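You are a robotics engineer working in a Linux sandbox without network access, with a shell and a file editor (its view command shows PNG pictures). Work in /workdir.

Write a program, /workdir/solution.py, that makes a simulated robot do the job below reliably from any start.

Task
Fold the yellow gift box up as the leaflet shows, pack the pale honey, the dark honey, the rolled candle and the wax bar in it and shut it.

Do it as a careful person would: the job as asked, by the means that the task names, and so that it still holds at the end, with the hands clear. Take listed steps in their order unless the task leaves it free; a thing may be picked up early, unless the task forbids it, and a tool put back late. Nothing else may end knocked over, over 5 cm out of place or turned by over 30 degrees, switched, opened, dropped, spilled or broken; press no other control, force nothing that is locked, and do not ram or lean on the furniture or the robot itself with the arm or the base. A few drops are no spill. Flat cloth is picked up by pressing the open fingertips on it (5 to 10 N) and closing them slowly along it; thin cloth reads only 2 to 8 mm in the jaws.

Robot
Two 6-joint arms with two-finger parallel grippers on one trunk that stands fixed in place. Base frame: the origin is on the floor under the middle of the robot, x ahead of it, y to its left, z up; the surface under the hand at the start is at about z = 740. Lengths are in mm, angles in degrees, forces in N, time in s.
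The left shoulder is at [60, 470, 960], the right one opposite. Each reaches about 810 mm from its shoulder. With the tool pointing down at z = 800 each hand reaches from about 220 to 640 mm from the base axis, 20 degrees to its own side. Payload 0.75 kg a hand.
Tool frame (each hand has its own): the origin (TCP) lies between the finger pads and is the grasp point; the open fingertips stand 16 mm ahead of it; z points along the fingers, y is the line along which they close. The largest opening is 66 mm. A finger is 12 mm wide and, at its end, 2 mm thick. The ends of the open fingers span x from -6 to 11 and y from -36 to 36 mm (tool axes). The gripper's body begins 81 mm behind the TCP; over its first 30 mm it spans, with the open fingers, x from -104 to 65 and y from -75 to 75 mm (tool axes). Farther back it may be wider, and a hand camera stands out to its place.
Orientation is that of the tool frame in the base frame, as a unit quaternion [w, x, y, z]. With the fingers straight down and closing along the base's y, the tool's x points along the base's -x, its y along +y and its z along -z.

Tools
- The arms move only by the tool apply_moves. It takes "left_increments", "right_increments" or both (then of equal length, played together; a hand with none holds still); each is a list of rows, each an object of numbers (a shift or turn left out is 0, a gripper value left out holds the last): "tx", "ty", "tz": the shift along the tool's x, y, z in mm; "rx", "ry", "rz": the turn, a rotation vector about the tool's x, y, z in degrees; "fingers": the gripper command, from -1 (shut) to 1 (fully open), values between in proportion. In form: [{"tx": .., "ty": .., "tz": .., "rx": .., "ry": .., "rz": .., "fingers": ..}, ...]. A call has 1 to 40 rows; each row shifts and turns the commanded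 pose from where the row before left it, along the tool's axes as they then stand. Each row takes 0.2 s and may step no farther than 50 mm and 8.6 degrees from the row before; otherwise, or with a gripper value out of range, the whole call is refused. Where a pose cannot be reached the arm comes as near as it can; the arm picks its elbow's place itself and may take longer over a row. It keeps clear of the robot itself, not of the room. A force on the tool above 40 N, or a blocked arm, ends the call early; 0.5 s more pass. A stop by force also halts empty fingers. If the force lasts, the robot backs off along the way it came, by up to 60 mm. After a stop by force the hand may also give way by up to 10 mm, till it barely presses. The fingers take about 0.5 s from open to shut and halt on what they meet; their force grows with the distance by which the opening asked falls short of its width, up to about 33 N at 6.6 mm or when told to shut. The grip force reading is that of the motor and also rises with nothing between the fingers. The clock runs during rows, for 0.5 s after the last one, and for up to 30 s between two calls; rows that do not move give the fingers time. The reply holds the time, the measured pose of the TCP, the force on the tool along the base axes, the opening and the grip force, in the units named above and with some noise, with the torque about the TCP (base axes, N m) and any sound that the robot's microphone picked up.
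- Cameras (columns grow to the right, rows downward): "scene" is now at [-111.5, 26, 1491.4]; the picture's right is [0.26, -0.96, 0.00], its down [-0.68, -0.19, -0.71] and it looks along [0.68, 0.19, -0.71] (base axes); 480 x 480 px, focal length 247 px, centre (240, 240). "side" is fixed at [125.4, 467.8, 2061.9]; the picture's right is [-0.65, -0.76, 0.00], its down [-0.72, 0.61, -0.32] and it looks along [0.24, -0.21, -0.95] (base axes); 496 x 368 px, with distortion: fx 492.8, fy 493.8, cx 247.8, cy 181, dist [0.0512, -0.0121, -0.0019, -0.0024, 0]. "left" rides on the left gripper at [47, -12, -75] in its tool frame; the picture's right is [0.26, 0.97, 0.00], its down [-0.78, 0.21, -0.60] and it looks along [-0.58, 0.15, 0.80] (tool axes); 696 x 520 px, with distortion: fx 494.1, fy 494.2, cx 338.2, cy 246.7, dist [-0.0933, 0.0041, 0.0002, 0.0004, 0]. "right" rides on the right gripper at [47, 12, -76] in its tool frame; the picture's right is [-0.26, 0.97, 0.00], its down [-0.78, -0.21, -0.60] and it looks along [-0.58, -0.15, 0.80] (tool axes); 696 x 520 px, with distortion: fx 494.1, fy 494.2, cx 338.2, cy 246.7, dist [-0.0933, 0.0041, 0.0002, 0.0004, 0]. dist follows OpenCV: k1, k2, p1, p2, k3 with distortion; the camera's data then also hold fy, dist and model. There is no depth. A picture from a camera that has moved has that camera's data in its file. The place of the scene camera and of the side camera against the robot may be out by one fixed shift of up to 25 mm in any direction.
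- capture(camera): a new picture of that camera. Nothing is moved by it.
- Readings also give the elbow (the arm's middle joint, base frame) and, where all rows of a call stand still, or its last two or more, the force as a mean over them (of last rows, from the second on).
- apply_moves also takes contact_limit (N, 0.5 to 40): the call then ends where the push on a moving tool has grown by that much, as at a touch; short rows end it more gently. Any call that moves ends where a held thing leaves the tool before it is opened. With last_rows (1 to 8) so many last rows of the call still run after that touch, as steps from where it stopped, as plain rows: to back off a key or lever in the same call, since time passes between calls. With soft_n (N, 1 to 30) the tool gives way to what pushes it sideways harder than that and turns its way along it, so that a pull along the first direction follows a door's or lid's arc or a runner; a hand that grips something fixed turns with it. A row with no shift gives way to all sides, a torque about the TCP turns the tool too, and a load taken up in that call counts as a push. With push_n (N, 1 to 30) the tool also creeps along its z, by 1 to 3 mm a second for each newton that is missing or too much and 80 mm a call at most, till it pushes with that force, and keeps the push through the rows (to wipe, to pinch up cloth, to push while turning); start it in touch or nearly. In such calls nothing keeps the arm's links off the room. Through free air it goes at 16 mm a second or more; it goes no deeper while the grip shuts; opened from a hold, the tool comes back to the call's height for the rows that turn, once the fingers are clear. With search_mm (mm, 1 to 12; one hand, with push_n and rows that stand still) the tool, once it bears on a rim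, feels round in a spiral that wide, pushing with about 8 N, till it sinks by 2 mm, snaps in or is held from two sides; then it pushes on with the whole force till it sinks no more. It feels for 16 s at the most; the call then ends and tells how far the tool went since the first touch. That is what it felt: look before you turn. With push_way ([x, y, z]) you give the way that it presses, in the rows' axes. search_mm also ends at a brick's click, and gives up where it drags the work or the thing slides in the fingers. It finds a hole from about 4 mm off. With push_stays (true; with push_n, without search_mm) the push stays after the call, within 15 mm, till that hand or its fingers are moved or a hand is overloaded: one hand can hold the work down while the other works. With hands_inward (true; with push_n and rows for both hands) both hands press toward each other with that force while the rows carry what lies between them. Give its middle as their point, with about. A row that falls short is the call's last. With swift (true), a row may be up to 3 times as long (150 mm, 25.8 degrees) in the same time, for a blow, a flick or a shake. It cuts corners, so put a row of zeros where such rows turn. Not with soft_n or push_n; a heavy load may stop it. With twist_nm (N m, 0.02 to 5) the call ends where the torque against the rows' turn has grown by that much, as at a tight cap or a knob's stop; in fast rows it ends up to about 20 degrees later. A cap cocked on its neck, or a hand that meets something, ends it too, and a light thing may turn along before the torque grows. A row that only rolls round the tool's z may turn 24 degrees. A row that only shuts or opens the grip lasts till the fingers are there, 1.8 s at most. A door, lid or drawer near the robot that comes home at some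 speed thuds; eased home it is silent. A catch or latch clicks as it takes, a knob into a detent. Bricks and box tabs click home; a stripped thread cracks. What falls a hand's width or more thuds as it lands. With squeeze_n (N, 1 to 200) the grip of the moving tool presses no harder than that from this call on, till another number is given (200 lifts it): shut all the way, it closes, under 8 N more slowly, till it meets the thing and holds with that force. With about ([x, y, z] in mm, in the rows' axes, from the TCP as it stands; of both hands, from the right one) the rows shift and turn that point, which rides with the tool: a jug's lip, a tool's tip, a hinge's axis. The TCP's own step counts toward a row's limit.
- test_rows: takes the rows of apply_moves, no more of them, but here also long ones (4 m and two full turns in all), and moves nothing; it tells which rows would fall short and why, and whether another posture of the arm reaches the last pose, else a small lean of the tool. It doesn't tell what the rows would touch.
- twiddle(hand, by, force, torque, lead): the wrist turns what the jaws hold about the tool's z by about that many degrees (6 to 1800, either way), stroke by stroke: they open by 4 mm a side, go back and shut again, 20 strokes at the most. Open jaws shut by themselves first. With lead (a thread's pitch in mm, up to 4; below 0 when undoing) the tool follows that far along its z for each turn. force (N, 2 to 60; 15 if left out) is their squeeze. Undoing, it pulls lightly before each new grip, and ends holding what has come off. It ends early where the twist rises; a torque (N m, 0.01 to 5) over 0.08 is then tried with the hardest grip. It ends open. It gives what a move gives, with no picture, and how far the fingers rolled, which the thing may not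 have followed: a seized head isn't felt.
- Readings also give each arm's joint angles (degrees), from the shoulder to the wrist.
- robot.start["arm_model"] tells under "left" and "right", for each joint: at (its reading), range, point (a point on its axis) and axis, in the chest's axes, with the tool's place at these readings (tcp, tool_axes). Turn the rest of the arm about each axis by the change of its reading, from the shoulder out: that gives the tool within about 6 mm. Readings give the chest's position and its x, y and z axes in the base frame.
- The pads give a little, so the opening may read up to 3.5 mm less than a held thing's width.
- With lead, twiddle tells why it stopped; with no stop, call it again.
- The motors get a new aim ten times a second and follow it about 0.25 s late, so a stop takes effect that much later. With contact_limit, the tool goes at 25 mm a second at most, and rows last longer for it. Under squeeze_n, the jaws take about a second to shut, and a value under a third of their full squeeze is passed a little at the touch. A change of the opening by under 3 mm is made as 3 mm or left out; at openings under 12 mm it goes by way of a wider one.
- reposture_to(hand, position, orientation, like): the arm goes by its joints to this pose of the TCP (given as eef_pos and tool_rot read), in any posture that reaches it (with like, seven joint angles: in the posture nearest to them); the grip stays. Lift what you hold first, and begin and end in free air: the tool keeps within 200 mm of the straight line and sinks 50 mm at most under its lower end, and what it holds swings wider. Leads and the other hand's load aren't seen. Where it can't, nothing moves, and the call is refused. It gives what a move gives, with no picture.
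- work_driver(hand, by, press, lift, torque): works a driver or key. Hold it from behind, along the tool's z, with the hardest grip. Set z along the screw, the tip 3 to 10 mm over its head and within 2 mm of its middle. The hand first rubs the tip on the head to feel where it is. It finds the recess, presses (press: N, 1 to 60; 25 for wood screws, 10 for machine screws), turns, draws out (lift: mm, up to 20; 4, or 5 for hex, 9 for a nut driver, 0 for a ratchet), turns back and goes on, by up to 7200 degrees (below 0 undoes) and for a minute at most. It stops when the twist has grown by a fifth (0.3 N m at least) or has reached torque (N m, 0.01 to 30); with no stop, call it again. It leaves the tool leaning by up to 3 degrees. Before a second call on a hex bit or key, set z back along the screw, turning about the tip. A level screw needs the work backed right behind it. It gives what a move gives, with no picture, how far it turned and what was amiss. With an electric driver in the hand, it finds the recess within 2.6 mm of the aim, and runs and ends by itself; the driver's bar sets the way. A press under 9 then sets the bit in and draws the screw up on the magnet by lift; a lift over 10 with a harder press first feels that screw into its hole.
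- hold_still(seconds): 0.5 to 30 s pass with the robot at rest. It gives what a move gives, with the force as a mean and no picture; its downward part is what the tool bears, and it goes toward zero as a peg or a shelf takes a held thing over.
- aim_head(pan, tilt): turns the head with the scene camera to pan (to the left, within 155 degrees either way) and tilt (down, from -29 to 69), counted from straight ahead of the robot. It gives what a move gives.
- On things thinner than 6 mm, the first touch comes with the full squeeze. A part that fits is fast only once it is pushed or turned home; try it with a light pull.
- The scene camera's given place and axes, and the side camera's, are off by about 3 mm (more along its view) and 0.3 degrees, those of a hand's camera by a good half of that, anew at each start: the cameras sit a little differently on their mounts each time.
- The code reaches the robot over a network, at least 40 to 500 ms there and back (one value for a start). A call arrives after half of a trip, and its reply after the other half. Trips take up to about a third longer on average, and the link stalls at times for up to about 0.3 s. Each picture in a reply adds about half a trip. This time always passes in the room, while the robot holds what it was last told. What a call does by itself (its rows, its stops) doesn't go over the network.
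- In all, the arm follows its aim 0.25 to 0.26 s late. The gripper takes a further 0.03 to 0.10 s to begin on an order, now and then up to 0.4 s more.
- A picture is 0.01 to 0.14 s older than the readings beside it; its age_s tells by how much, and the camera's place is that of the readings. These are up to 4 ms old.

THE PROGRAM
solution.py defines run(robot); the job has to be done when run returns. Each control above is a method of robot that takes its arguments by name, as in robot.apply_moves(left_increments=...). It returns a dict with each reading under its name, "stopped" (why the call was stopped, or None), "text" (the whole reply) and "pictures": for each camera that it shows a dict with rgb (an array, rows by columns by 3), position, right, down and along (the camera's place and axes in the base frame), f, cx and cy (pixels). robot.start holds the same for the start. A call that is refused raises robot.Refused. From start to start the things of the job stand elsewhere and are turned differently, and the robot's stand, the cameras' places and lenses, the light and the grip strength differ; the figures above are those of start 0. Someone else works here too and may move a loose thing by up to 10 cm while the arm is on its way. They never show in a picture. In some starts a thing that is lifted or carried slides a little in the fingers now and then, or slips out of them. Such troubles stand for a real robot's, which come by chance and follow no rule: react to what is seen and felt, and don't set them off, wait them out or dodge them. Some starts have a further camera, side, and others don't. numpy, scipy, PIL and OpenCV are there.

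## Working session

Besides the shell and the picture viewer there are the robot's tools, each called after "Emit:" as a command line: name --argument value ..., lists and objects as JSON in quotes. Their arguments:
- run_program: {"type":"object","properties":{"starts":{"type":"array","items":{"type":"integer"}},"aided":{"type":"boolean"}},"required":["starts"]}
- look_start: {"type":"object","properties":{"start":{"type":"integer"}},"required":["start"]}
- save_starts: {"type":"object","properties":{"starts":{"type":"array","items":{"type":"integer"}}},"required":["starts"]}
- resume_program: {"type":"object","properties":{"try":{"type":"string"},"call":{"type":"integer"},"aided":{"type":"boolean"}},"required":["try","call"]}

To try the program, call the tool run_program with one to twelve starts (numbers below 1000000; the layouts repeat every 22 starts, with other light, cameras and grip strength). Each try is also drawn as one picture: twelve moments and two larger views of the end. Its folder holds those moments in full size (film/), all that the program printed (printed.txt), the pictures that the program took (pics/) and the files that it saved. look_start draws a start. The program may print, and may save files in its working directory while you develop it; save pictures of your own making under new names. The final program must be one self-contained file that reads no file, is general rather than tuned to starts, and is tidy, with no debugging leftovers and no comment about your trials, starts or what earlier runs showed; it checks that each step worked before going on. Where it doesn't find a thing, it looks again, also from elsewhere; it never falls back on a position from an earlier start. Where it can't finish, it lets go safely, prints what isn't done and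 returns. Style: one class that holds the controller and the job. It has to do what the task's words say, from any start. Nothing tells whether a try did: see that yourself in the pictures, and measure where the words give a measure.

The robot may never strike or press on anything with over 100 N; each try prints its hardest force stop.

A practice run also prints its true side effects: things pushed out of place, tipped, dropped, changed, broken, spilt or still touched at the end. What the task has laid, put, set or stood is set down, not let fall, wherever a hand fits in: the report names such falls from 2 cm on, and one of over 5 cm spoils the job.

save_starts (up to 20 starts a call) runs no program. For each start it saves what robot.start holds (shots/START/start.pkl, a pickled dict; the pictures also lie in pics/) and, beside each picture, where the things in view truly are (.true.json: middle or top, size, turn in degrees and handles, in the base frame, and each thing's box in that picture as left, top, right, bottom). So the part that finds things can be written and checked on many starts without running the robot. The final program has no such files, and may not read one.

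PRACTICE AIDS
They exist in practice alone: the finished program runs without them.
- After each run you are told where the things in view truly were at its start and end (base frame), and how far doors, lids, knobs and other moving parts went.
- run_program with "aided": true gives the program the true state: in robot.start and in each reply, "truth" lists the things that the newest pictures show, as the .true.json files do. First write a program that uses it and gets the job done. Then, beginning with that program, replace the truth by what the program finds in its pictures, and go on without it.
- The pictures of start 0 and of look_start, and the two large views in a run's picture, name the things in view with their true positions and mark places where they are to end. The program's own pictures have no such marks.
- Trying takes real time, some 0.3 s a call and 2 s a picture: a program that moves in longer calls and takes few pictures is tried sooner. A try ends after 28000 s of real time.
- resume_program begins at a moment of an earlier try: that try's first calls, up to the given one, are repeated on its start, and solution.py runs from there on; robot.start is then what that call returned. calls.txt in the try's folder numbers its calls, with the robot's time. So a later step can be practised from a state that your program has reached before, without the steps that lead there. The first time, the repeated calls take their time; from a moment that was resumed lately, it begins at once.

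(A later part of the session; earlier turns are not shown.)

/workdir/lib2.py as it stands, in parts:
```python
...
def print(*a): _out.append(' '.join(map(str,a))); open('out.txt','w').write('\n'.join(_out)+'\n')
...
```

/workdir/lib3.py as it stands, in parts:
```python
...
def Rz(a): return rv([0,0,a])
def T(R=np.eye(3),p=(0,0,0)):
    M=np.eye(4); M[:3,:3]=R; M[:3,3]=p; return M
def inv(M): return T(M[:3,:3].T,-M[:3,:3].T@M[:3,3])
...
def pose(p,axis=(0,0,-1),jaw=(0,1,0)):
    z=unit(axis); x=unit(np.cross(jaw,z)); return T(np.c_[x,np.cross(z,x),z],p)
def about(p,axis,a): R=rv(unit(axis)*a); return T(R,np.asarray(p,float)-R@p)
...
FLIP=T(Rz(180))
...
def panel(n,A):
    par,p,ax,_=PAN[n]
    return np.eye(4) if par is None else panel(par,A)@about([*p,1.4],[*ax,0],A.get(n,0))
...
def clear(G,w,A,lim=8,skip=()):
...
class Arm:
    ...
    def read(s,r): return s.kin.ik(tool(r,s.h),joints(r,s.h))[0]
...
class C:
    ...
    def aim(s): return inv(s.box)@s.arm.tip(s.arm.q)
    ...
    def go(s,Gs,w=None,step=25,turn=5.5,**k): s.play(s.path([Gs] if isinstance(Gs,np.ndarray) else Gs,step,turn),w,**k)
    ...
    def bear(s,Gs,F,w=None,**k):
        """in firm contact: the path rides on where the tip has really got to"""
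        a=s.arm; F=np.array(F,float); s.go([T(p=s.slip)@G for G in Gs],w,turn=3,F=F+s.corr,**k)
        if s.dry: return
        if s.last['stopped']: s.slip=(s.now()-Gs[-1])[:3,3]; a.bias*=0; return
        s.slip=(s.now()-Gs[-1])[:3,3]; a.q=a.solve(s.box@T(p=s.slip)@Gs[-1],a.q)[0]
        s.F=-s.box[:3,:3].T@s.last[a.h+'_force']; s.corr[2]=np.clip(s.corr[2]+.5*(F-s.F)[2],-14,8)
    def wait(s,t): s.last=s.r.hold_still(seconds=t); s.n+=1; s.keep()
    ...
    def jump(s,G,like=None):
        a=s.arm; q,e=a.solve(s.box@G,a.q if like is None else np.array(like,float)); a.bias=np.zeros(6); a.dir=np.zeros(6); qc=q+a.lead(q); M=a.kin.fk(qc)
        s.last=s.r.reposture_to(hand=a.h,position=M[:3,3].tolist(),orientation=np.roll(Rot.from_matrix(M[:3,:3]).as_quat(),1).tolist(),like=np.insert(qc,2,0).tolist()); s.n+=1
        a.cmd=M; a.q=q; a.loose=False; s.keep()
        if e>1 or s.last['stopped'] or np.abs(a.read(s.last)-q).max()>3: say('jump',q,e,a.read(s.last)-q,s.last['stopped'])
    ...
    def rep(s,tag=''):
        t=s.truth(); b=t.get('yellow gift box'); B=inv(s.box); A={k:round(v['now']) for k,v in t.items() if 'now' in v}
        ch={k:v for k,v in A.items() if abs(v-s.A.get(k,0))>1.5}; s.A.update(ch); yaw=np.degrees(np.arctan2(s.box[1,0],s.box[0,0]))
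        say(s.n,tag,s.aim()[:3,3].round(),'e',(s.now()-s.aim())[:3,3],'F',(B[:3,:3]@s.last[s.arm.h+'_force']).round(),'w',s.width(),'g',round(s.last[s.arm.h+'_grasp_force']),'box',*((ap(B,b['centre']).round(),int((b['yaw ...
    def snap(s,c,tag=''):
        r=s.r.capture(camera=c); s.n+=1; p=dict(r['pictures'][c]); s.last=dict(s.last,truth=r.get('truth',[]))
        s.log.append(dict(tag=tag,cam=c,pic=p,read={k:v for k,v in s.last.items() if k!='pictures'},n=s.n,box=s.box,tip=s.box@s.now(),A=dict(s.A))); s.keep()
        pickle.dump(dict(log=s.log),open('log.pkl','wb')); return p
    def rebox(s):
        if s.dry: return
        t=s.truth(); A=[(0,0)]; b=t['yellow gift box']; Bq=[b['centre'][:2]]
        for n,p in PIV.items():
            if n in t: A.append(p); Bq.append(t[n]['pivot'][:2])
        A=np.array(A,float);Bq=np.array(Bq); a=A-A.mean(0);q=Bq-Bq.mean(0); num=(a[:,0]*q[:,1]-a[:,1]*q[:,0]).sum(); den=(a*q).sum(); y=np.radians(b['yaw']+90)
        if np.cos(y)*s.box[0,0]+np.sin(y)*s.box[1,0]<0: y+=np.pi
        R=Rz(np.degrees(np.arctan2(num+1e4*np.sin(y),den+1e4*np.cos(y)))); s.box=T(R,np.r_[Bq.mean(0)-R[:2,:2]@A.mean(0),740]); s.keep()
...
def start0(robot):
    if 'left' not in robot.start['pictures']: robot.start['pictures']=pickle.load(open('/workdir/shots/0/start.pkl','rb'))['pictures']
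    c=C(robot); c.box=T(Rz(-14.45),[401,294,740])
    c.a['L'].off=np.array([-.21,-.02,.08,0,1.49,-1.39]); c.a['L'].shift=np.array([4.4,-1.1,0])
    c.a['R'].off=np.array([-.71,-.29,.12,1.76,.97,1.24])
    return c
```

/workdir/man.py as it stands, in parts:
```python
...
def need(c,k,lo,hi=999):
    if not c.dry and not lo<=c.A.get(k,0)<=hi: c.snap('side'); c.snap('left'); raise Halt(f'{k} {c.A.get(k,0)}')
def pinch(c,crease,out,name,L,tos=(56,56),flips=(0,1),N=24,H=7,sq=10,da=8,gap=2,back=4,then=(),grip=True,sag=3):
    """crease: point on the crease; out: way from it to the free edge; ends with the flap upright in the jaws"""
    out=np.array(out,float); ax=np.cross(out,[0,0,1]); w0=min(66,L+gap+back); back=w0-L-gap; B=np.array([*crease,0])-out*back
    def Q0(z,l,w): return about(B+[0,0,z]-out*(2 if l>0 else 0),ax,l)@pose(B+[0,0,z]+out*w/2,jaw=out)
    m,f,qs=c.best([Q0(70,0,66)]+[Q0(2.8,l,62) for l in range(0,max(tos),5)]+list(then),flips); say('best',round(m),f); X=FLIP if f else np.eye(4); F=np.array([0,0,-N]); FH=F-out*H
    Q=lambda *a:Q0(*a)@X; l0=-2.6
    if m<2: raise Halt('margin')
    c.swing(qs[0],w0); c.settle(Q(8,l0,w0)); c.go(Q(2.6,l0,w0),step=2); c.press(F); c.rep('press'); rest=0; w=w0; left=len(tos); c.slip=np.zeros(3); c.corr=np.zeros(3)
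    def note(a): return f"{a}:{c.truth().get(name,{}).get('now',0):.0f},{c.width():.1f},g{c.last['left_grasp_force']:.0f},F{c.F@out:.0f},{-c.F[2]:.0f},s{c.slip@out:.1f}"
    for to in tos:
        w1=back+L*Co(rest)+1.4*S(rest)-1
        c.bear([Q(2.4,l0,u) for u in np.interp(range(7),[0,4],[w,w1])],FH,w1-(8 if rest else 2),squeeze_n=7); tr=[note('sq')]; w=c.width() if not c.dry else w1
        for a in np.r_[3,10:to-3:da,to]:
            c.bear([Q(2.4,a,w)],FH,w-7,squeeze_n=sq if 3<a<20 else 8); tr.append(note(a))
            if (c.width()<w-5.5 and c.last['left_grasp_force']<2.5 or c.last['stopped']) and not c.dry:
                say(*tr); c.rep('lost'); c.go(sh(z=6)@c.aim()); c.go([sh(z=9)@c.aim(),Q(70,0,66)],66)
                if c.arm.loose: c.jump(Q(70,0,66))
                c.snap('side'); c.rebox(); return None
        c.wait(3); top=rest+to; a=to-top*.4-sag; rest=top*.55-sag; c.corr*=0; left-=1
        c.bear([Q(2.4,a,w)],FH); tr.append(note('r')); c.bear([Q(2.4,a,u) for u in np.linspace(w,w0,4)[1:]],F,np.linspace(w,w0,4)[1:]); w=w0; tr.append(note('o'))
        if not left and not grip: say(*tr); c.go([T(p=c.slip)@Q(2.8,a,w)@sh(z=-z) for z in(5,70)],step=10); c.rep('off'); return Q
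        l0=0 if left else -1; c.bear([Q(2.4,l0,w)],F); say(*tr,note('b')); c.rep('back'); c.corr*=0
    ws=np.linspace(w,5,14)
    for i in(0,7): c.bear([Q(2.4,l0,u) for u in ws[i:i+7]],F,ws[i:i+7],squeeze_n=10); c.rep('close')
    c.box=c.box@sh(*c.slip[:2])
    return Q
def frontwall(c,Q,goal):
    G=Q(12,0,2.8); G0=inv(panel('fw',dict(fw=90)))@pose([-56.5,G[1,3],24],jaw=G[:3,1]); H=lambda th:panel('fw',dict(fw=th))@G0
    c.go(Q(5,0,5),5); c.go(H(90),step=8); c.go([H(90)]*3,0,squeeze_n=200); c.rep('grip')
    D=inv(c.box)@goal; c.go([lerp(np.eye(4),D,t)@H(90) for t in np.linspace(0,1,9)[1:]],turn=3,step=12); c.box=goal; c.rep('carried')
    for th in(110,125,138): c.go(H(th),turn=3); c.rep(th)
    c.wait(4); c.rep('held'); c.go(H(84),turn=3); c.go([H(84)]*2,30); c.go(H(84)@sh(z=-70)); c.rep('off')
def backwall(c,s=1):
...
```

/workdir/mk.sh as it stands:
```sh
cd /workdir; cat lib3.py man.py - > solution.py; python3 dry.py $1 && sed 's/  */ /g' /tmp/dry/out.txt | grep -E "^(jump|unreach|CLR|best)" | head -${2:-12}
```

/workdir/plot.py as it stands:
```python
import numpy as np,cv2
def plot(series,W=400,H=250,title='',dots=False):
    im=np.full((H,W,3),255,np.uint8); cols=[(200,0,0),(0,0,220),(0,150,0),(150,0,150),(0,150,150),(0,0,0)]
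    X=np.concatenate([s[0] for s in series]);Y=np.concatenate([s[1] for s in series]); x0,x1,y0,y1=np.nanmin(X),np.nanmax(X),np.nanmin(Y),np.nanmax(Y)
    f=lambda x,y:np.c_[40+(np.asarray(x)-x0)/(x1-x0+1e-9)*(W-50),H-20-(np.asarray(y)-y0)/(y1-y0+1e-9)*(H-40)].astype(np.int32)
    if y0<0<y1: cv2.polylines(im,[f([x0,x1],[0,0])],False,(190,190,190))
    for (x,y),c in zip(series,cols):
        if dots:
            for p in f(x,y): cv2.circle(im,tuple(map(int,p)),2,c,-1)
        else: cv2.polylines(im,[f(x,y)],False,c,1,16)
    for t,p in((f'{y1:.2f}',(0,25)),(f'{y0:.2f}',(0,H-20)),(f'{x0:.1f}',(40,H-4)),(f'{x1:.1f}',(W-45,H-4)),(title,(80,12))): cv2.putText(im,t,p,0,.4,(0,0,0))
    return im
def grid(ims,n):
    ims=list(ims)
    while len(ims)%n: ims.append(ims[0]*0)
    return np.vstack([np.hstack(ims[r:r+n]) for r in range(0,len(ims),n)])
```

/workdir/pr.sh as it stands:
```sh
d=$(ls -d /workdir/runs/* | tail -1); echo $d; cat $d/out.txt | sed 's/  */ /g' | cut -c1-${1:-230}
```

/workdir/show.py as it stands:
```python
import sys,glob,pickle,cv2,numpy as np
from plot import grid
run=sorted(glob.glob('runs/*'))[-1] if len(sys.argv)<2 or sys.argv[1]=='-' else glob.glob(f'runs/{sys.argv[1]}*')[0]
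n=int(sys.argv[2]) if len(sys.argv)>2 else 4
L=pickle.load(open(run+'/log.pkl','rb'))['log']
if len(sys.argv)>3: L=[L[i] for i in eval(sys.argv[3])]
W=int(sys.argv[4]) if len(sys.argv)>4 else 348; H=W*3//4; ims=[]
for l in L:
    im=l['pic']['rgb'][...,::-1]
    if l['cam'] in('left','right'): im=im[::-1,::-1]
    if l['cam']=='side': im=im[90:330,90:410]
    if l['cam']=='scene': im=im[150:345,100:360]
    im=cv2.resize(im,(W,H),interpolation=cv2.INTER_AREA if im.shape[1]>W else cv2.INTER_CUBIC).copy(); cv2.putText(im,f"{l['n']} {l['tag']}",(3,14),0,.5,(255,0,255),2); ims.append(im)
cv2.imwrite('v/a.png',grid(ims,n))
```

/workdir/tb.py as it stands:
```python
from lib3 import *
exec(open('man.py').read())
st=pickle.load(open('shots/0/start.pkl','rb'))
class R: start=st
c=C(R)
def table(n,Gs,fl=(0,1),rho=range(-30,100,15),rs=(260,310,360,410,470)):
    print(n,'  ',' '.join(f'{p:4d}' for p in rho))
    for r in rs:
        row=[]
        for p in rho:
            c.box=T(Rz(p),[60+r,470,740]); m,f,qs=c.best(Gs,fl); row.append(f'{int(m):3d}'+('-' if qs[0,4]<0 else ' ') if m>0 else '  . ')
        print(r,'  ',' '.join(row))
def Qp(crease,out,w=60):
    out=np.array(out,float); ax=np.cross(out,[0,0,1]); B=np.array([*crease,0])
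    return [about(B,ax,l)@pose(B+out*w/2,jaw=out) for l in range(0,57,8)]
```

```bash
cd /workdir && ./pr.sh 360; python3 show.py - 3
```

```text
/workdir/runs/042_start0
best 16 0
7 press [ 86. -102. 1.] e [ 1.2 0.1 -0.4] F [ 6. -2. 28.] w 65.5 g 0 box [ 0. -0. 1.] 0 0 
17 STOP stopped in row 4 (left hand): the held thing left the tool; the commanded pose is now the measured one
sq:0,63.2,g8,F-19,24,s2.3 3:5,63.0,g7,F-14,17,s1.1 10:12,62.8,g9,F-12,21,s-1.0 18:21,62.3,g10,F-15,19,s-2.1 26:28,61.7,g8,F-14,20,s-3.3 34:37,61.2,g6,F-13,17,s-5.6 42:44,59.9,g7,F-9,22,s-9.9 46:49,59.6,g6,F-5,39,s-12.1 r:21,57.8,g0,F-5,39,s-11.0 o:21,63.7,g0,F7,2,s-22.4 b:5,65.3,g0,F10,20,s-30.6
19 back [ 55. -106. 4.] e [ 0. -0. -0.] F [-10. 5. 20.] w 65.3 g 0 box [-16. -5. 7.] 1 5 bw=5
sq:2,54.9,g4,F-13,14,s-30.4 3:3,47.2,g0,F-13,13,s-33.4
21 lost [ 47. -106. 4.] e [-0. 0. 0.] F [13. -2. 13.] w 47.2 g 0 box [-25. -4. 2.] 1 0 bw=3
best 17 0
31 press [ 86. -102. 1.] e [ 2.2 -1.2 -0.5] F [ 9. -4. 29.] w 65.5 g 0 box [-0. -0. 2.] 0 0 bw=6
sq:7,61.6,g5,F-17,27,s2.0 3:12,61.4,g5,F-13,16,s1.5 10:19,61.0,g10,F-13,18,s-0.6 18:28,60.7,g10,F-14,20,s-1.5 26:36,60.1,g9,F-15,19,s-3.3 34:44,59.6,g6,F-8,22,s-6.3 42:52,58.1,g6,F-8,26,s-9.8 46:56,57.8,g6,F-12,32,s-10.5 r:26,58.1,g7,F3,26,s-12.6 o:25,64.1,g0,F4,22,s-12.5 b:14,64.6,g0,F4,22,s-12.0
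43 back [ 74. -105. 3.] e [-0. 0. 0.] F [-4. 3. 22.] w 64.6 g 0 box [-18. -2. 7.] 1 6 bw=14
sq:15,56.9,g10,F-13,24,s-13.9 3:18,56.3,g8,F-14,16,s-14.9 10:25,56.0,g9,F-13,18,s-17.2 18:33,55.6,g8,F-11,21,s-19.1 26:41,55.4,g7,F-10,21,s-22.0 34:49,55.1,g6,F-10,18,s-25.5 42:57,54.2,g8,F-5,38,s-28.3 50:65,53.8,g8,F-11,28,s-29.2 r:31,54.2,g8,F2,28,s-32.7 o:26,60.1,g0,F8,25,s-34.8
55 off [ 33. -107. 78.] e [-0.3 -1.7 -0.4] F [ 7. -4. -4.] w 66.1 g 0 box [-45. -6. 2.] 3 0 bw=25 lid=-2
57 [ 33. -107. 118.] e [ 1.9 -2.4 0.8] F [ 0. -1. -4.] w 66.1 g 0 box [-45. -6. 2.] 3 0 
best 24 1
63 press [-88. -40. 1.] e [ 6.3 0.8 74.2] F [ 3. -2. -2.] w 66.1 g 0 box [-0. -0. 2.] 0 0 
sq:0,59.9,g0,F-4,-1,s-9.8 3:0,54.0,g0,F-4,-2,s-35.6
65 lost [-50. -38. 138.] e [ 0. -0. -0.] F [-4. 1. -2.] w 54.0 g 0 box [-0. -0. 2.] 0 0 
best 24 1
74 press [-88. -40. 1.] e [ 27. -7.7 103.4] F [ 1. -1. 2.] w 66.1 g 0 box [-0. -0. 2.] 0 0 
sq:0,63.0,g0,F-5,3,s-28.5 3:0,57.1,g0,F-6,-1,s-89.5
76 lost [ 3. -64. 173.] e [-0. 0. 0.] F [-6. 4. -1.] w 57.1 g 0 box [-0. -0. 2.] 0 0 
```

```bash
cd /workdir && python3 - <<'E'
s=open('man.py').read()
s=s.replace("N=24,H=7,sq=10,","N=21,H=4,sq=10,")
s=s.replace("    for th in(110,125,138): c.go(H(th),turn=3); c.rep(th)\n","""    K=lambda b,a:about([56.5,0,1.4],[0,1,0],b)@H(a)
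    for bs in((10,20,30),(40,50),(58,65)): c.go([K(b,min(90,75+b/5)) for b in bs],turn=4); c.rep(f'base {bs[-1]}')
    c.wait(3); c.snap('side'); c.go([K(b,70) for b in(50,40,30,20,10,0)],turn=4); c.go(H(90),turn=4); c.rep('down')
    for th in(110,125,138): c.go(H(th),turn=3); c.rep(th)
""")
open('man.py','w').write(s)
s=open('lib3.py').read()
s=s.replace("s.corr[2]+.5*(F-s.F)[2],-14,8)","s.corr[2]+.4*(F-s.F)[2],-8,8)")
open('lib3.py','w').write(s)
E
cat > t12.py <<'E'
from tb import *
G0=pose([-79,-40,1.4],[1,0,0],[0,0,-1]); H=lambda b,a:about([56.5,0,1.4],[0,1,0],b)@panel('fw',dict(fw=a))@G0
table('pinF',Qp((-55,-40),(-1,0,0),64))
table('base',[H(b,85) for b in range(0,66,8)]+[H(0,138)])
for f in(0,1): print(clear(H(0,138)@(FLIP if f else np.eye(4)),3,dict(fw=138,bw=27),skip=('fw',)))
E
python3 t12.py
./mk.sh <<'E'
def job(robot):
    c=start0(robot); c.jump(c.aim())
    goal=T(Rz(22),[370,330,740]); D=inv(c.box)@goal
    then=[D@panel('fw',dict(fw=a))@pose([-79,-40,1.4],[1,0,0],[0,0,-1]) for a in(90,115,138)]
    for k in range(2):
        Q=pinch(c,(-56.5,-40),(-1,0,0),'fw',62.8,tos=(50,50),gap=2,then=then)
        if Q: break
    frontwall(c,Q,goal); c.snap('side'); c.rep(); c.rebox(); need(c,'fw',70); need(c,'bw',18)
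    backwall(c)
E
```

```text
pinF     -30  -15    0   15   30   45   60   75   90
260     12   12   13   16   18   21   24   26   28 
310     18   18   19   21   24   25   27   28   30 
360     23   21   20   19   19   20   21   23   25 
410     17   15   13   12   12   13   14   17   20 
470      7    3    0    .    .    1    4    7   11 
base     -30  -15    0   15   30   45   60   75   90
260     16   16   15   16   18   22   28   31   34 
310     13    9    7    7   11   16   23   30   32 
360      5    .    .    .    1    9   17   24   27 
410      .    .    .    .    .    .    9   17   21 
470      .    .    .    .    .    .    .    .   12 
{}
{}
REACH 42 left 24 [ 45.   15.3 130.8 -24.4  29.4 178.7] 4
REACH 43 left 0 [ 48.1  15.8 131.7 -37.   27.1 193.8] 19
dry ok 70
best 25 0
unreachable [ 44.8 15.1 130.6 -24.2 29.7 178.4] 2
unreachable [ 47.3 16.3 131.9 -32.7 28.2 188.8] 12
unreachable [ 49.8 17.9 133. -41.8 27.6 199.9] 23
unreachable [ 46.9 17.5 131.8 -32.4 27.1 188.5] 12
best 28.86641968536403 0 [[-32. 21. 103. 40. 90. 119.]
```

```bash
cd /workdir && ls && cat lib3.py
```

```text
dry.py
job.txt
lay.py
lib0.py
lib1.py
lib2.py
lib3.py
man.py
mk.sh
pics
plot.py
poses.pkl
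pr.sh
runs
seg.py
shots
show.py
solution.py
start0
t1.py
t10.py
t11.py
t12.py
t2.py
t3.py
t4.py
t5.py
t6.py
t7.py
t8.py
t9.py
tb.py
v
import numpy as np, cv2, pickle
from scipy.spatial.transform import Rotation as Rot
np.set_printoptions(precision=1,suppress=True,linewidth=200)
def qR(q): return Rot.from_quat([q[1],q[2],q[3],q[0]]).as_matrix()
def rv(v): return cv2.Rodrigues(np.radians(np.asarray(v,float)))[0]
def lg(R): return Rot.from_matrix(R).as_rotvec(degrees=True)
def Rx(a): return rv([a,0,0])
def Ry(a): return rv([0,a,0])
def Rz(a): return rv([0,0,a])
def T(R=np.eye(3),p=(0,0,0)):
    M=np.eye(4); M[:3,:3]=R; M[:3,3]=p; return M
def inv(M): return T(M[:3,:3].T,-M[:3,:3].T@M[:3,3])
def ap(M,P): return np.asarray(P,float)@M[:3,:3].T+M[:3,3]
DOWN=np.diag([-1.,1,-1])
J=[0,1,3,4,5,6]
def ry(a): c,s=np.cos(np.radians(a)),np.sin(np.radians(a)); return np.array([[c,0,s],[0,1,0],[-s,0,c]])
def rz(a): c,s=np.cos(np.radians(a)),np.sin(np.radians(a)); return np.array([[c,-s,0],[s,c,0],[0,0,1]])
class Kin:
    def __init__(s,start,h):
        m=start['arm_model'][h]; s.rng=np.array(m['range'])[J]; s.sg=-1 if h=='left' else 1
        s.o=np.array([60,-470*s.sg+.1,960.2]); s.up=np.array([59.55,0,300]); s.fore=300.; s.hand=199.8
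    def chain(s,q):
        R1=rz(s.sg*q[0]); R2=R1@ry(q[1]); R3=R2@ry(q[2]); R4=R3@rz(s.sg*q[3]); R5=R4@ry(q[4]); R6=R5@rz(s.sg*q[5])
        e=s.o+R2@s.up; w=e+R3[:,2]*s.fore
        return T(R6,w+R6[:,2]*s.hand),np.array([s.o,s.o,e,e+R3[:,2]*200,w,w+R6[:,2]*105]),np.array([s.sg*R1[:,2],R1[:,1],R1[:,1],s.sg*R3[:,2],R4[:,1],s.sg*R6[:,2]])
    def fk(s,q): return s.chain(q)[0]
    def jac(s,q):
        M,P,A=s.chain(q)
        return M,np.vstack([np.radians(np.cross(A,M[:3,3]-P)).T,A.T])
    def ik(s,G,like,branch=(1,-1)):
        w=G[:3,3]-G[:3,2]*s.hand-s.o; r=np.hypot(w[0],w[1]); d=np.linalg.norm(w); u=np.linalg.norm(s.up); a0=np.degrees(np.arctan2(s.up[0],s.up[2]))
        ac=lambda c:np.degrees(np.arccos(np.clip(c,-1,1))); az=np.degrees(np.arctan2(w[1],w[0]))
        q2=np.degrees(np.arctan2(r,w[2]))-ac((u*u+d*d-s.fore**2)/(2*u*d))-a0; q3=180-ac((u*u+s.fore**2-d*d)/(2*u*s.fore))+a0
        R=(rz(az)@ry(q2+q3)).T@G[:3,:3]; out=[]
        for b in branch:
            q4=np.degrees(np.arctan2(b*R[1,2],b*R[0,2])); q5=b*ac(R[2,2]); X=(rz(q4)@ry(q5)).T@R
            q=np.array([s.sg*az,q2,q3,s.sg*q4,q5,s.sg*np.degrees(np.arctan2(X[1,0],X[0,0]))]); q[[3,5]]+=360*np.round((np.asarray(like)-q)[[3,5]]/360); out.append(q)
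        q=min(out,key=lambda q:np.abs(q-like).sum())
        return q,max(0,d-u-s.fore+3,(s.rng[:,0]-q).max(),(q-s.rng[:,1]).max())
def campose(c): return T(Rot.from_matrix(np.array([c['right'],c['down'],c['along']]).T).as_matrix(),c['position'])
def Kd(c): return np.array([[c['f'],0,c['cx']],[0,c.get('fy',c['f']),c['cy']],[0,0,1.]]),np.array(c.get('dist',[0]*5),float)
def proj(c,Pc):
    K,d=Kd(c); z=np.maximum(Pc[...,2],1e-3); x=Pc[...,0]/z; y=Pc[...,1]/z; r=np.minimum(x*x+y*y,2.0)
    g=1+d[0]*r+d[1]*r*r+d[4]*r**3
    return np.stack([K[0,0]*(x*g+2*d[2]*x*y+d[3]*(r+2*x*x))+K[0,2],K[1,1]*(y*g+d[2]*(r+2*y*y)+2*d[3]*x*y)+K[1,2]],-1)
def rays(c,uv):
    K,d=Kd(c); u=cv2.undistortPoints(np.asarray(uv,float).reshape(-1,1,2),K,d).reshape(-1,2)
    return np.c_[u,np.ones(len(u))]
def tool(r,h): return T(qR(r[h+'_tool_rot']),r[h+'_eef_pos'])
def joints(r,h): return np.array(r[h+'_joint angles'])[J]
_out=[]
def say(*a): _out.append(' '.join(map(str,a))); open('out.txt','w').write('\n'.join(_out)+'\n')
TIP=T(p=[4,0,16])
def unit(v): v=np.asarray(v,float); return v/np.linalg.norm(v)
def pose(p,axis=(0,0,-1),jaw=(0,1,0)):
    z=unit(axis); x=unit(np.cross(jaw,z)); return T(np.c_[x,np.cross(z,x),z],p)
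def about(p,axis,a): R=rv(unit(axis)*a); return T(R,np.asarray(p,float)-R@p)
def sh(x=0,y=0,z=0): return T(p=[x,y,z])
FLIP=T(Rz(180))
def torq(kin,q):
    M,P,A=kin.chain(q); g=np.array([0,0,-9.81e-3])
    ms=[(1,.8,(P[1]+P[2])/2+.2*(P[2]-P[1])),(2,.32,P[2]+(P[3]-P[2])*.55),(3,.41,P[3]+(P[4]-P[3])*.5),(4,.12,P[4]+(P[5]-P[4])*.5),(5,.7,ap(M,[-12,0,-110]))]
    return np.array([sum(A[j]@np.cross(c-P[j],m*g) for k,m,c in ms if k>=j) for j in range(6)])
def lerp(A,G,t): return T(A[:3,:3]@rv(lg(A[:3,:3].T@G[:3,:3])*t),A[:3,3]+(G[:3,3]-A[:3,3])*t)
def sym(h): return h+[(x,-y) for x,y in h[::-1]]
PAN={'base':(None,None,None,sym([(-56.5,93.3),(56.5,93.3)])),
 'fw':('base',(-56.5,0),(0,1),sym([(-56.5,90),(-119.3,90)])),'bw':('base',(56.5,0),(0,-1),sym([(56.5,90),(119.5,90)])),
 'lid':('bw',(119.5,0),(0,-1),sym([(119.5,82),(229.2,82)])),
 'tuck':('lid',(229.2,0),(0,-1),sym([(229.2,78.2),(265,78.2),(273.1,76.7),(280.4,72.2),(285.3,65.6),(287.6,55.2)]))}
for k,s_ in(('l',1),('r',-1)):
    m=lambda P,a=1:[(x*a,y*s_) for x,y in P]; E_=[(59.8,90),(117.3,90),(115.8,117.2),(102.3,142.7),(64.3,142.7),(60,138.5)]
    PAN[k+'fe']=('fw',(0,90*s_),(s_,0),m(E_,-1)); PAN[k+'be']=('bw',(0,90*s_),(s_,0),m(E_))
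    PAN[k+'ow']=('base',(0,93.3*s_),(s_,0),m([(-58.2,93.3),(58.2,93.3),(58.2,156.3),(-58.2,156.3)]))
    PAN[k+'wt']=(k+'ow',(0,156.3*s_),(s_,0),m([(-54,156.3),(54,156.3),(54,163.2),(-54,163.2)]))
    PAN[k+'iw']=(k+'wt',(0,163.2*s_),(s_,0),m([(-53.9,163.2),(53.9,163.2),(51,224.4),(-51,224.4)]))
    PAN[k+'lw']=('lid',(0,82*s_),(s_,0),m([(122.8,82),(123.9,91),(127.7,100),(134.3,109.6),(143.8,118.9),(157.5,129.3),(169.2,136.4),(204.3,136.4),(223.6,82)]))
def panel(n,A):
    par,p,ax,_=PAN[n]
    return np.eye(4) if par is None else panel(par,A)@about([*p,1.4],[*ax,0],A.get(n,0))
def cuboid(x,y,d,st=6):
    g=np.stack(np.meshgrid(*[np.linspace(a,b,int((b-a)/st)+2) for a,b in(x,y,d)],indexing='ij'),-1); m=np.ones(g.shape[:3],bool); m[1:-1,1:-1,1:-1]=0
    return g[m]*[1,1,-1]
BODY=dict(rail=cuboid((-29,21),(-75,75),(97,127)),mount=cuboid((-108,-24),(-28,28),(97,150)),cam=cuboid((16,61),(-35,15),(78,125)),wrist=cuboid((-39,31),(-40,40),(127,230)))
FING=np.array([(u*min(5.2+.4*d,27),v*(2+.305*min(d,70)),-d) for d in np.r_[0:30:3,30:98:5] for u in np.linspace(-1,1,9) for v in(0,.5,1)])
def parts(w): return dict(BODY,fp=FING+[0,w/2,0],fm=(FING+[0,w/2,0])*[1,-1,1])
def pdist(P,poly):
    a=np.array(poly,float); d=np.roll(a,-1,0)-a; r=P[:,None,:2]-a; t=np.clip((r*d).sum(2)/(d*d).sum(1),0,1)
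    e=np.linalg.norm(r-t[...,None]*d,axis=2).min(1); c=d[:,0]*r[...,1]-d[:,1]*r[...,0]; e[(c>=0).all(1)|(c<=0).all(1)]=0
    return np.hypot(e,P[:,2]-1.4)-1.4
def clear(G,w,A,lim=8,skip=()):
    out={}
    for k,P in parts(w).items():
        P=ap(G,P)
        if P[:,2].min()<lim: out[k+'/table']=int(P[:,2].min())
        for n in PAN:
            if n in skip and k[0]=='f': continue
            d=pdist(ap(inv(panel(n,A)),P),PAN[n][3]).min()
            if d<lim: out[k+'/'+n]=int(round(d))
    return out
SAG=np.array([0,.166,.134,.6,.4,0]); FR0=np.array([.21,.63,.46,.2,.29,.31]); FR1=np.array([0,.083,0,.107,.18,0]); STIFF=np.array([2.5,4.2,7,.8,2.5,.5])
class Arm:
    def __init__(s,start,h):
        s.h=h; s.kin=Kin(start,h); s.cmd=tool(start,h); s.cam=inv(s.cmd)@campose(start['pictures'][h]); s.loose=True
        s.off=np.zeros(6); s.shift=np.zeros(3); s.bias=np.zeros(6); s.q=s.read(start); s.dir=np.zeros(6); s.f=1
    def tip(s,q): return T(p=s.shift)@s.kin.fk(q+s.off)@TIP
    def solve(s,G,q):
        q,e=s.kin.ik(T(p=-s.shift)@G@inv(TIP),q+s.off); return q-s.off,e
    def read(s,r): return s.kin.ik(tool(r,s.h),joints(r,s.h))[0]
    def lead(s,q,F=None):
        t=torq(s.kin,q); ff=np.zeros(6) if F is None else s.kin.jac(q)[1][:3].T@np.array(F,float)*.0573; d=s.dir
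        return ff/STIFF+(FR0+FR1*np.abs(t-ff))*d-SAG*t+s.bias
    def row(s,q,f,F=None):
        s.dir=np.clip(s.dir+(q-s.est)/(.06 if F is None else .4),-1,1); s.est=s.q=q
        G=s.kin.fk(q+s.lead(q,F)); D=inv(s.cmd)@G; n=int(max(np.linalg.norm(D[:3,3])/48,np.linalg.norm(lg(D[:3,:3]))/8.4))+1; out=[]; A=s.cmd
        for i in range(1,n+1):
            M=lerp(A,G,i/n); D=inv(s.cmd)@M; s.cmd=M
            out.append(dict(zip(('tx','ty','tz','rx','ry','rz','fingers'),map(float,np.r_[D[:3,3],lg(D[:3,:3]),f]))))
        s.f=f; return out
def short(k): return {'lid':'lid','tuck flap':'tuck','lid flap':'tuck'}.get(k,''.join(w[0] for w in k.split()))
PIV={'row':(0,-93.3),'low':(0,93.3),'fw':(-56.5,0),'bw':(56.5,0)}
class C:
    def __init__(s,robot,state=None):
        s.r=robot; s.last=robot.start; s.log=[]; s.n=0; s.states={}; s.A={}; s.h='L'; s.slip=np.zeros(3); s.corr=np.zeros(3); s.F=np.zeros(3); s.dry=type(robot).__name__=='Mock'
        if state:
            d,s.box,s.A=pickle.loads(state); s.a={}
            for h in d: s.a[h]=a=Arm.__new__(Arm); a.__dict__=d[h]; a.kin=Kin(robot.start,a.h)
        else: s.a={h[0].upper():Arm(robot.start,h) for h in('left','right')}
    @property
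    def arm(s): return s.a[s.h]
    def now(s): return inv(s.box)@s.arm.tip(s.arm.read(s.last))
    def aim(s): return inv(s.box)@s.arm.tip(s.arm.q)
    def width(s): return s.last[s.arm.h+'_gripper_width']
    def path(s,Gs,step=25,turn=5.5):
        a=s.arm; A=s.aim(); q=a.q; out=[]
        for G in Gs:
            n=int(max(1,np.ceil(np.linalg.norm(G[:3,3]-A[:3,3])/step-1e-3),np.ceil(np.linalg.norm(lg(A[:3,:3].T@G[:3,:3]))/turn-1e-3)))
            for i in range(1,n+1):
                q1,e=a.solve(s.box@lerp(A,G,i/n),q); m=int(np.ceil(np.abs(q1-q).max()/(1.6*turn)+1e-6))
                out+=[q+(q1-q)*j/m for j in range(1,m+1)]; q=q1
                if e>1: say('unreachable',q,round(e))
            A=G
        return out
    def play(s,qs,w=None,F=None,learn=False,**k):
        a=s.arm; q0=a.read(s.last); a.est=(q0 if F is None else a.q).copy(); F=None if F is None else s.box[:3,:3]@F
        fs=np.full(len(qs),a.f) if w is None else np.interp(np.linspace(0,1,len(qs)+1)[1:],np.linspace(0,1,np.size(w)),np.minimum(np.atleast_1d(w)/33-1,1))
        rows=[r for q,f in zip(qs,fs) for r in a.row(q,f,F)]
        for i in range(0,len(rows),40):
            s.last=s.r.apply_moves(**{a.h+'_increments':rows[i:i+40]},**k); s.n+=1
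            if s.last['stopped']:
                say(s.n,'STOP',s.last['stopped'][:110]); a.q=a.read(s.last); a.cmd=tool(s.last,a.h); a.bias=a.bias-a.lead(a.q); a.loose=True; break
        if learn:
            q1=a.read(s.last); a.bias+=np.where((np.abs(q1-q0)>.25)|((a.q-q1)*a.dir>0),.7,0)*(a.q-q1)
        s.keep()
        ex=[l for l in s.last['text'].split('\n') if l and not l.startswith(('left','right','clock','chest','head','stop'))]
        if ex: say(s.n,'text:',ex)
    def go(s,Gs,w=None,step=25,turn=5.5,**k): s.play(s.path([Gs] if isinstance(Gs,np.ndarray) else Gs,step,turn),w,**k)
    def settle(s,G,w=None,n=2):
        s.go(G,w); G=G if isinstance(G,np.ndarray) else G[-1]
        for _ in range(n):
            if np.linalg.norm(s.now()[:3,3]-G[:3,3])<1.0: break
            a=s.arm; e=a.q-a.read(s.last); a.bias+=np.where(e*a.dir>0,.8,0)*e; s.go(G)
        if not s.arm.loose: s.arm.bias*=.5
    def press(s,F,**k):
        a=s.arm; a.dir[1:3]=np.clip(a.kin.jac(a.q)[1][:3].T@s.box[:3,:3]@F*.0573,-1,1)[1:3]; s.play([a.q]*2,F=F,**k)
    def bear(s,Gs,F,w=None,**k):
        """in firm contact: the path rides on where the tip has really got to"""
        a=s.arm; F=np.array(F,float); s.go([T(p=s.slip)@G for G in Gs],w,turn=3,F=F+s.corr,**k)
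        if s.dry: return
        if s.last['stopped']: s.slip=(s.now()-Gs[-1])[:3,3]; a.bias*=0; return
        s.slip=(s.now()-Gs[-1])[:3,3]; a.q=a.solve(s.box@T(p=s.slip)@Gs[-1],a.q)[0]
        s.F=-s.box[:3,:3].T@s.last[a.h+'_force']; s.corr[2]=np.clip(s.corr[2]+.4*(F-s.F)[2],-8,8)
    def wait(s,t): s.last=s.r.hold_still(seconds=t); s.n+=1; s.keep()
    def best(s,Gs,flips=(0,1)):
        """flip and start posture with the widest joint margins along the poses"""
        a=s.arm; out=[]
        for f in flips:
            for b in(1,-1):
                q=np.zeros(6); qs=[]
                for G in Gs:
                    G=T(p=-a.shift)@s.box@G@(FLIP if f else np.eye(4))@inv(TIP); q,e=a.kin.ik(G,q,(b,)); qs.append(q)
                qs=np.array(qs); m=min((qs-a.kin.rng[:,0]).min(),(a.kin.rng[:,1]-qs).min(),np.abs(qs[:,4]).min(),qs[:,2].min()-15); out.append((m-.01*np.abs(qs[:,3]).max(),f,qs-a.off))
        return max(out,key=lambda o:o[0])
    def jump(s,G,like=None):
        a=s.arm; q,e=a.solve(s.box@G,a.q if like is None else np.array(like,float)); a.bias=np.zeros(6); a.dir=np.zeros(6); qc=q+a.lead(q); M=a.kin.fk(qc)
        s.last=s.r.reposture_to(hand=a.h,position=M[:3,3].tolist(),orientation=np.roll(Rot.from_matrix(M[:3,:3]).as_quat(),1).tolist(),like=np.insert(qc,2,0).tolist()); s.n+=1
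        a.cmd=M; a.q=q; a.loose=False; s.keep()
        if e>1 or s.last['stopped'] or np.abs(a.read(s.last)-q).max()>3: say('jump',q,e,a.read(s.last)-q,s.last['stopped'])
    def swing(s,q1,w=None):
        """by the joints, in free air"""
        q=s.arm.q; n=int(np.ceil(np.abs(q1-q).max()/1.5))+1; qs=[]; A=s.arm.kin.fk(q)
        for i in range(1,n+1):
            qi=q+(q1-q)*i/n; G=s.arm.kin.fk(qi)
            if i==n or np.linalg.norm(G[:3,3]-A[:3,3])>22 or np.linalg.norm(lg(A[:3,:3].T@G[:3,:3]))>4.5: qs.append(qi); A=G
        s.play(qs,w)
    def keep(s): s.states[s.n]=pickle.dumps(({h:{k:v for k,v in a.__dict__.items() if k!='kin'} for h,a in s.a.items()},s.box,s.A)); pickle.dump(s.states,open('states.pkl','wb'))
    def truth(s): return {short(t['name'].replace('yellow gift box ','')) if 'gift box ' in t['name'] else t['name']:t for t in s.last.get('truth',[])}
    def rep(s,tag=''):
        t=s.truth(); b=t.get('yellow gift box'); B=inv(s.box); A={k:round(v['now']) for k,v in t.items() if 'now' in v}
        ch={k:v for k,v in A.items() if abs(v-s.A.get(k,0))>1.5}; s.A.update(ch); yaw=np.degrees(np.arctan2(s.box[1,0],s.box[0,0]))
        say(s.n,tag,s.aim()[:3,3].round(),'e',(s.now()-s.aim())[:3,3],'F',(B[:3,:3]@s.last[s.arm.h+'_force']).round(),'w',s.width(),'g',round(s.last[s.arm.h+'_grasp_force']),'box',*((ap(B,b['centre']).round(),int((b['yaw']+90-yaw+90)%180-90),b['tilt']) if b else ''),' '.join(f'{k}={v}' for k,v in ch.items())); s.keep()
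    def snap(s,c,tag=''):
        r=s.r.capture(camera=c); s.n+=1; p=dict(r['pictures'][c]); s.last=dict(s.last,truth=r.get('truth',[]))
        s.log.append(dict(tag=tag,cam=c,pic=p,read={k:v for k,v in s.last.items() if k!='pictures'},n=s.n,box=s.box,tip=s.box@s.now(),A=dict(s.A))); s.keep()
        pickle.dump(dict(log=s.log),open('log.pkl','wb')); return p
    def rebox(s):
        if s.dry: return
        t=s.truth(); A=[(0,0)]; b=t['yellow gift box']; Bq=[b['centre'][:2]]
        for n,p in PIV.items():
            if n in t: A.append(p); Bq.append(t[n]['pivot'][:2])
        A=np.array(A,float);Bq=np.array(Bq); a=A-A.mean(0);q=Bq-Bq.mean(0); num=(a[:,0]*q[:,1]-a[:,1]*q[:,0]).sum(); den=(a*q).sum(); y=np.radians(b['yaw']+90)
        if np.cos(y)*s.box[0,0]+np.sin(y)*s.box[1,0]<0: y+=np.pi
        R=Rz(np.degrees(np.arctan2(num+1e4*np.sin(y),den+1e4*np.cos(y)))); s.box=T(R,np.r_[Bq.mean(0)-R[:2,:2]@A.mean(0),740]); s.keep()
def resume(robot,run,n):
    import glob
    c=C(robot,pickle.load(open(glob.glob(f'/workdir/runs/{run:03d}_*/states.pkl')[0],'rb'))[n]); c.n=n; return c
def start0(robot):
    if 'left' not in robot.start['pictures']: robot.start['pictures']=pickle.load(open('/workdir/shots/0/start.pkl','rb'))['pictures']
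    c=C(robot); c.box=T(Rz(-14.45),[401,294,740])
    c.a['L'].off=np.array([-.21,-.02,.08,0,1.49,-1.39]); c.a['L'].shift=np.array([4.4,-1.1,0])
    c.a['R'].off=np.array([-.71,-.29,.12,1.76,.97,1.24])
    return c
```

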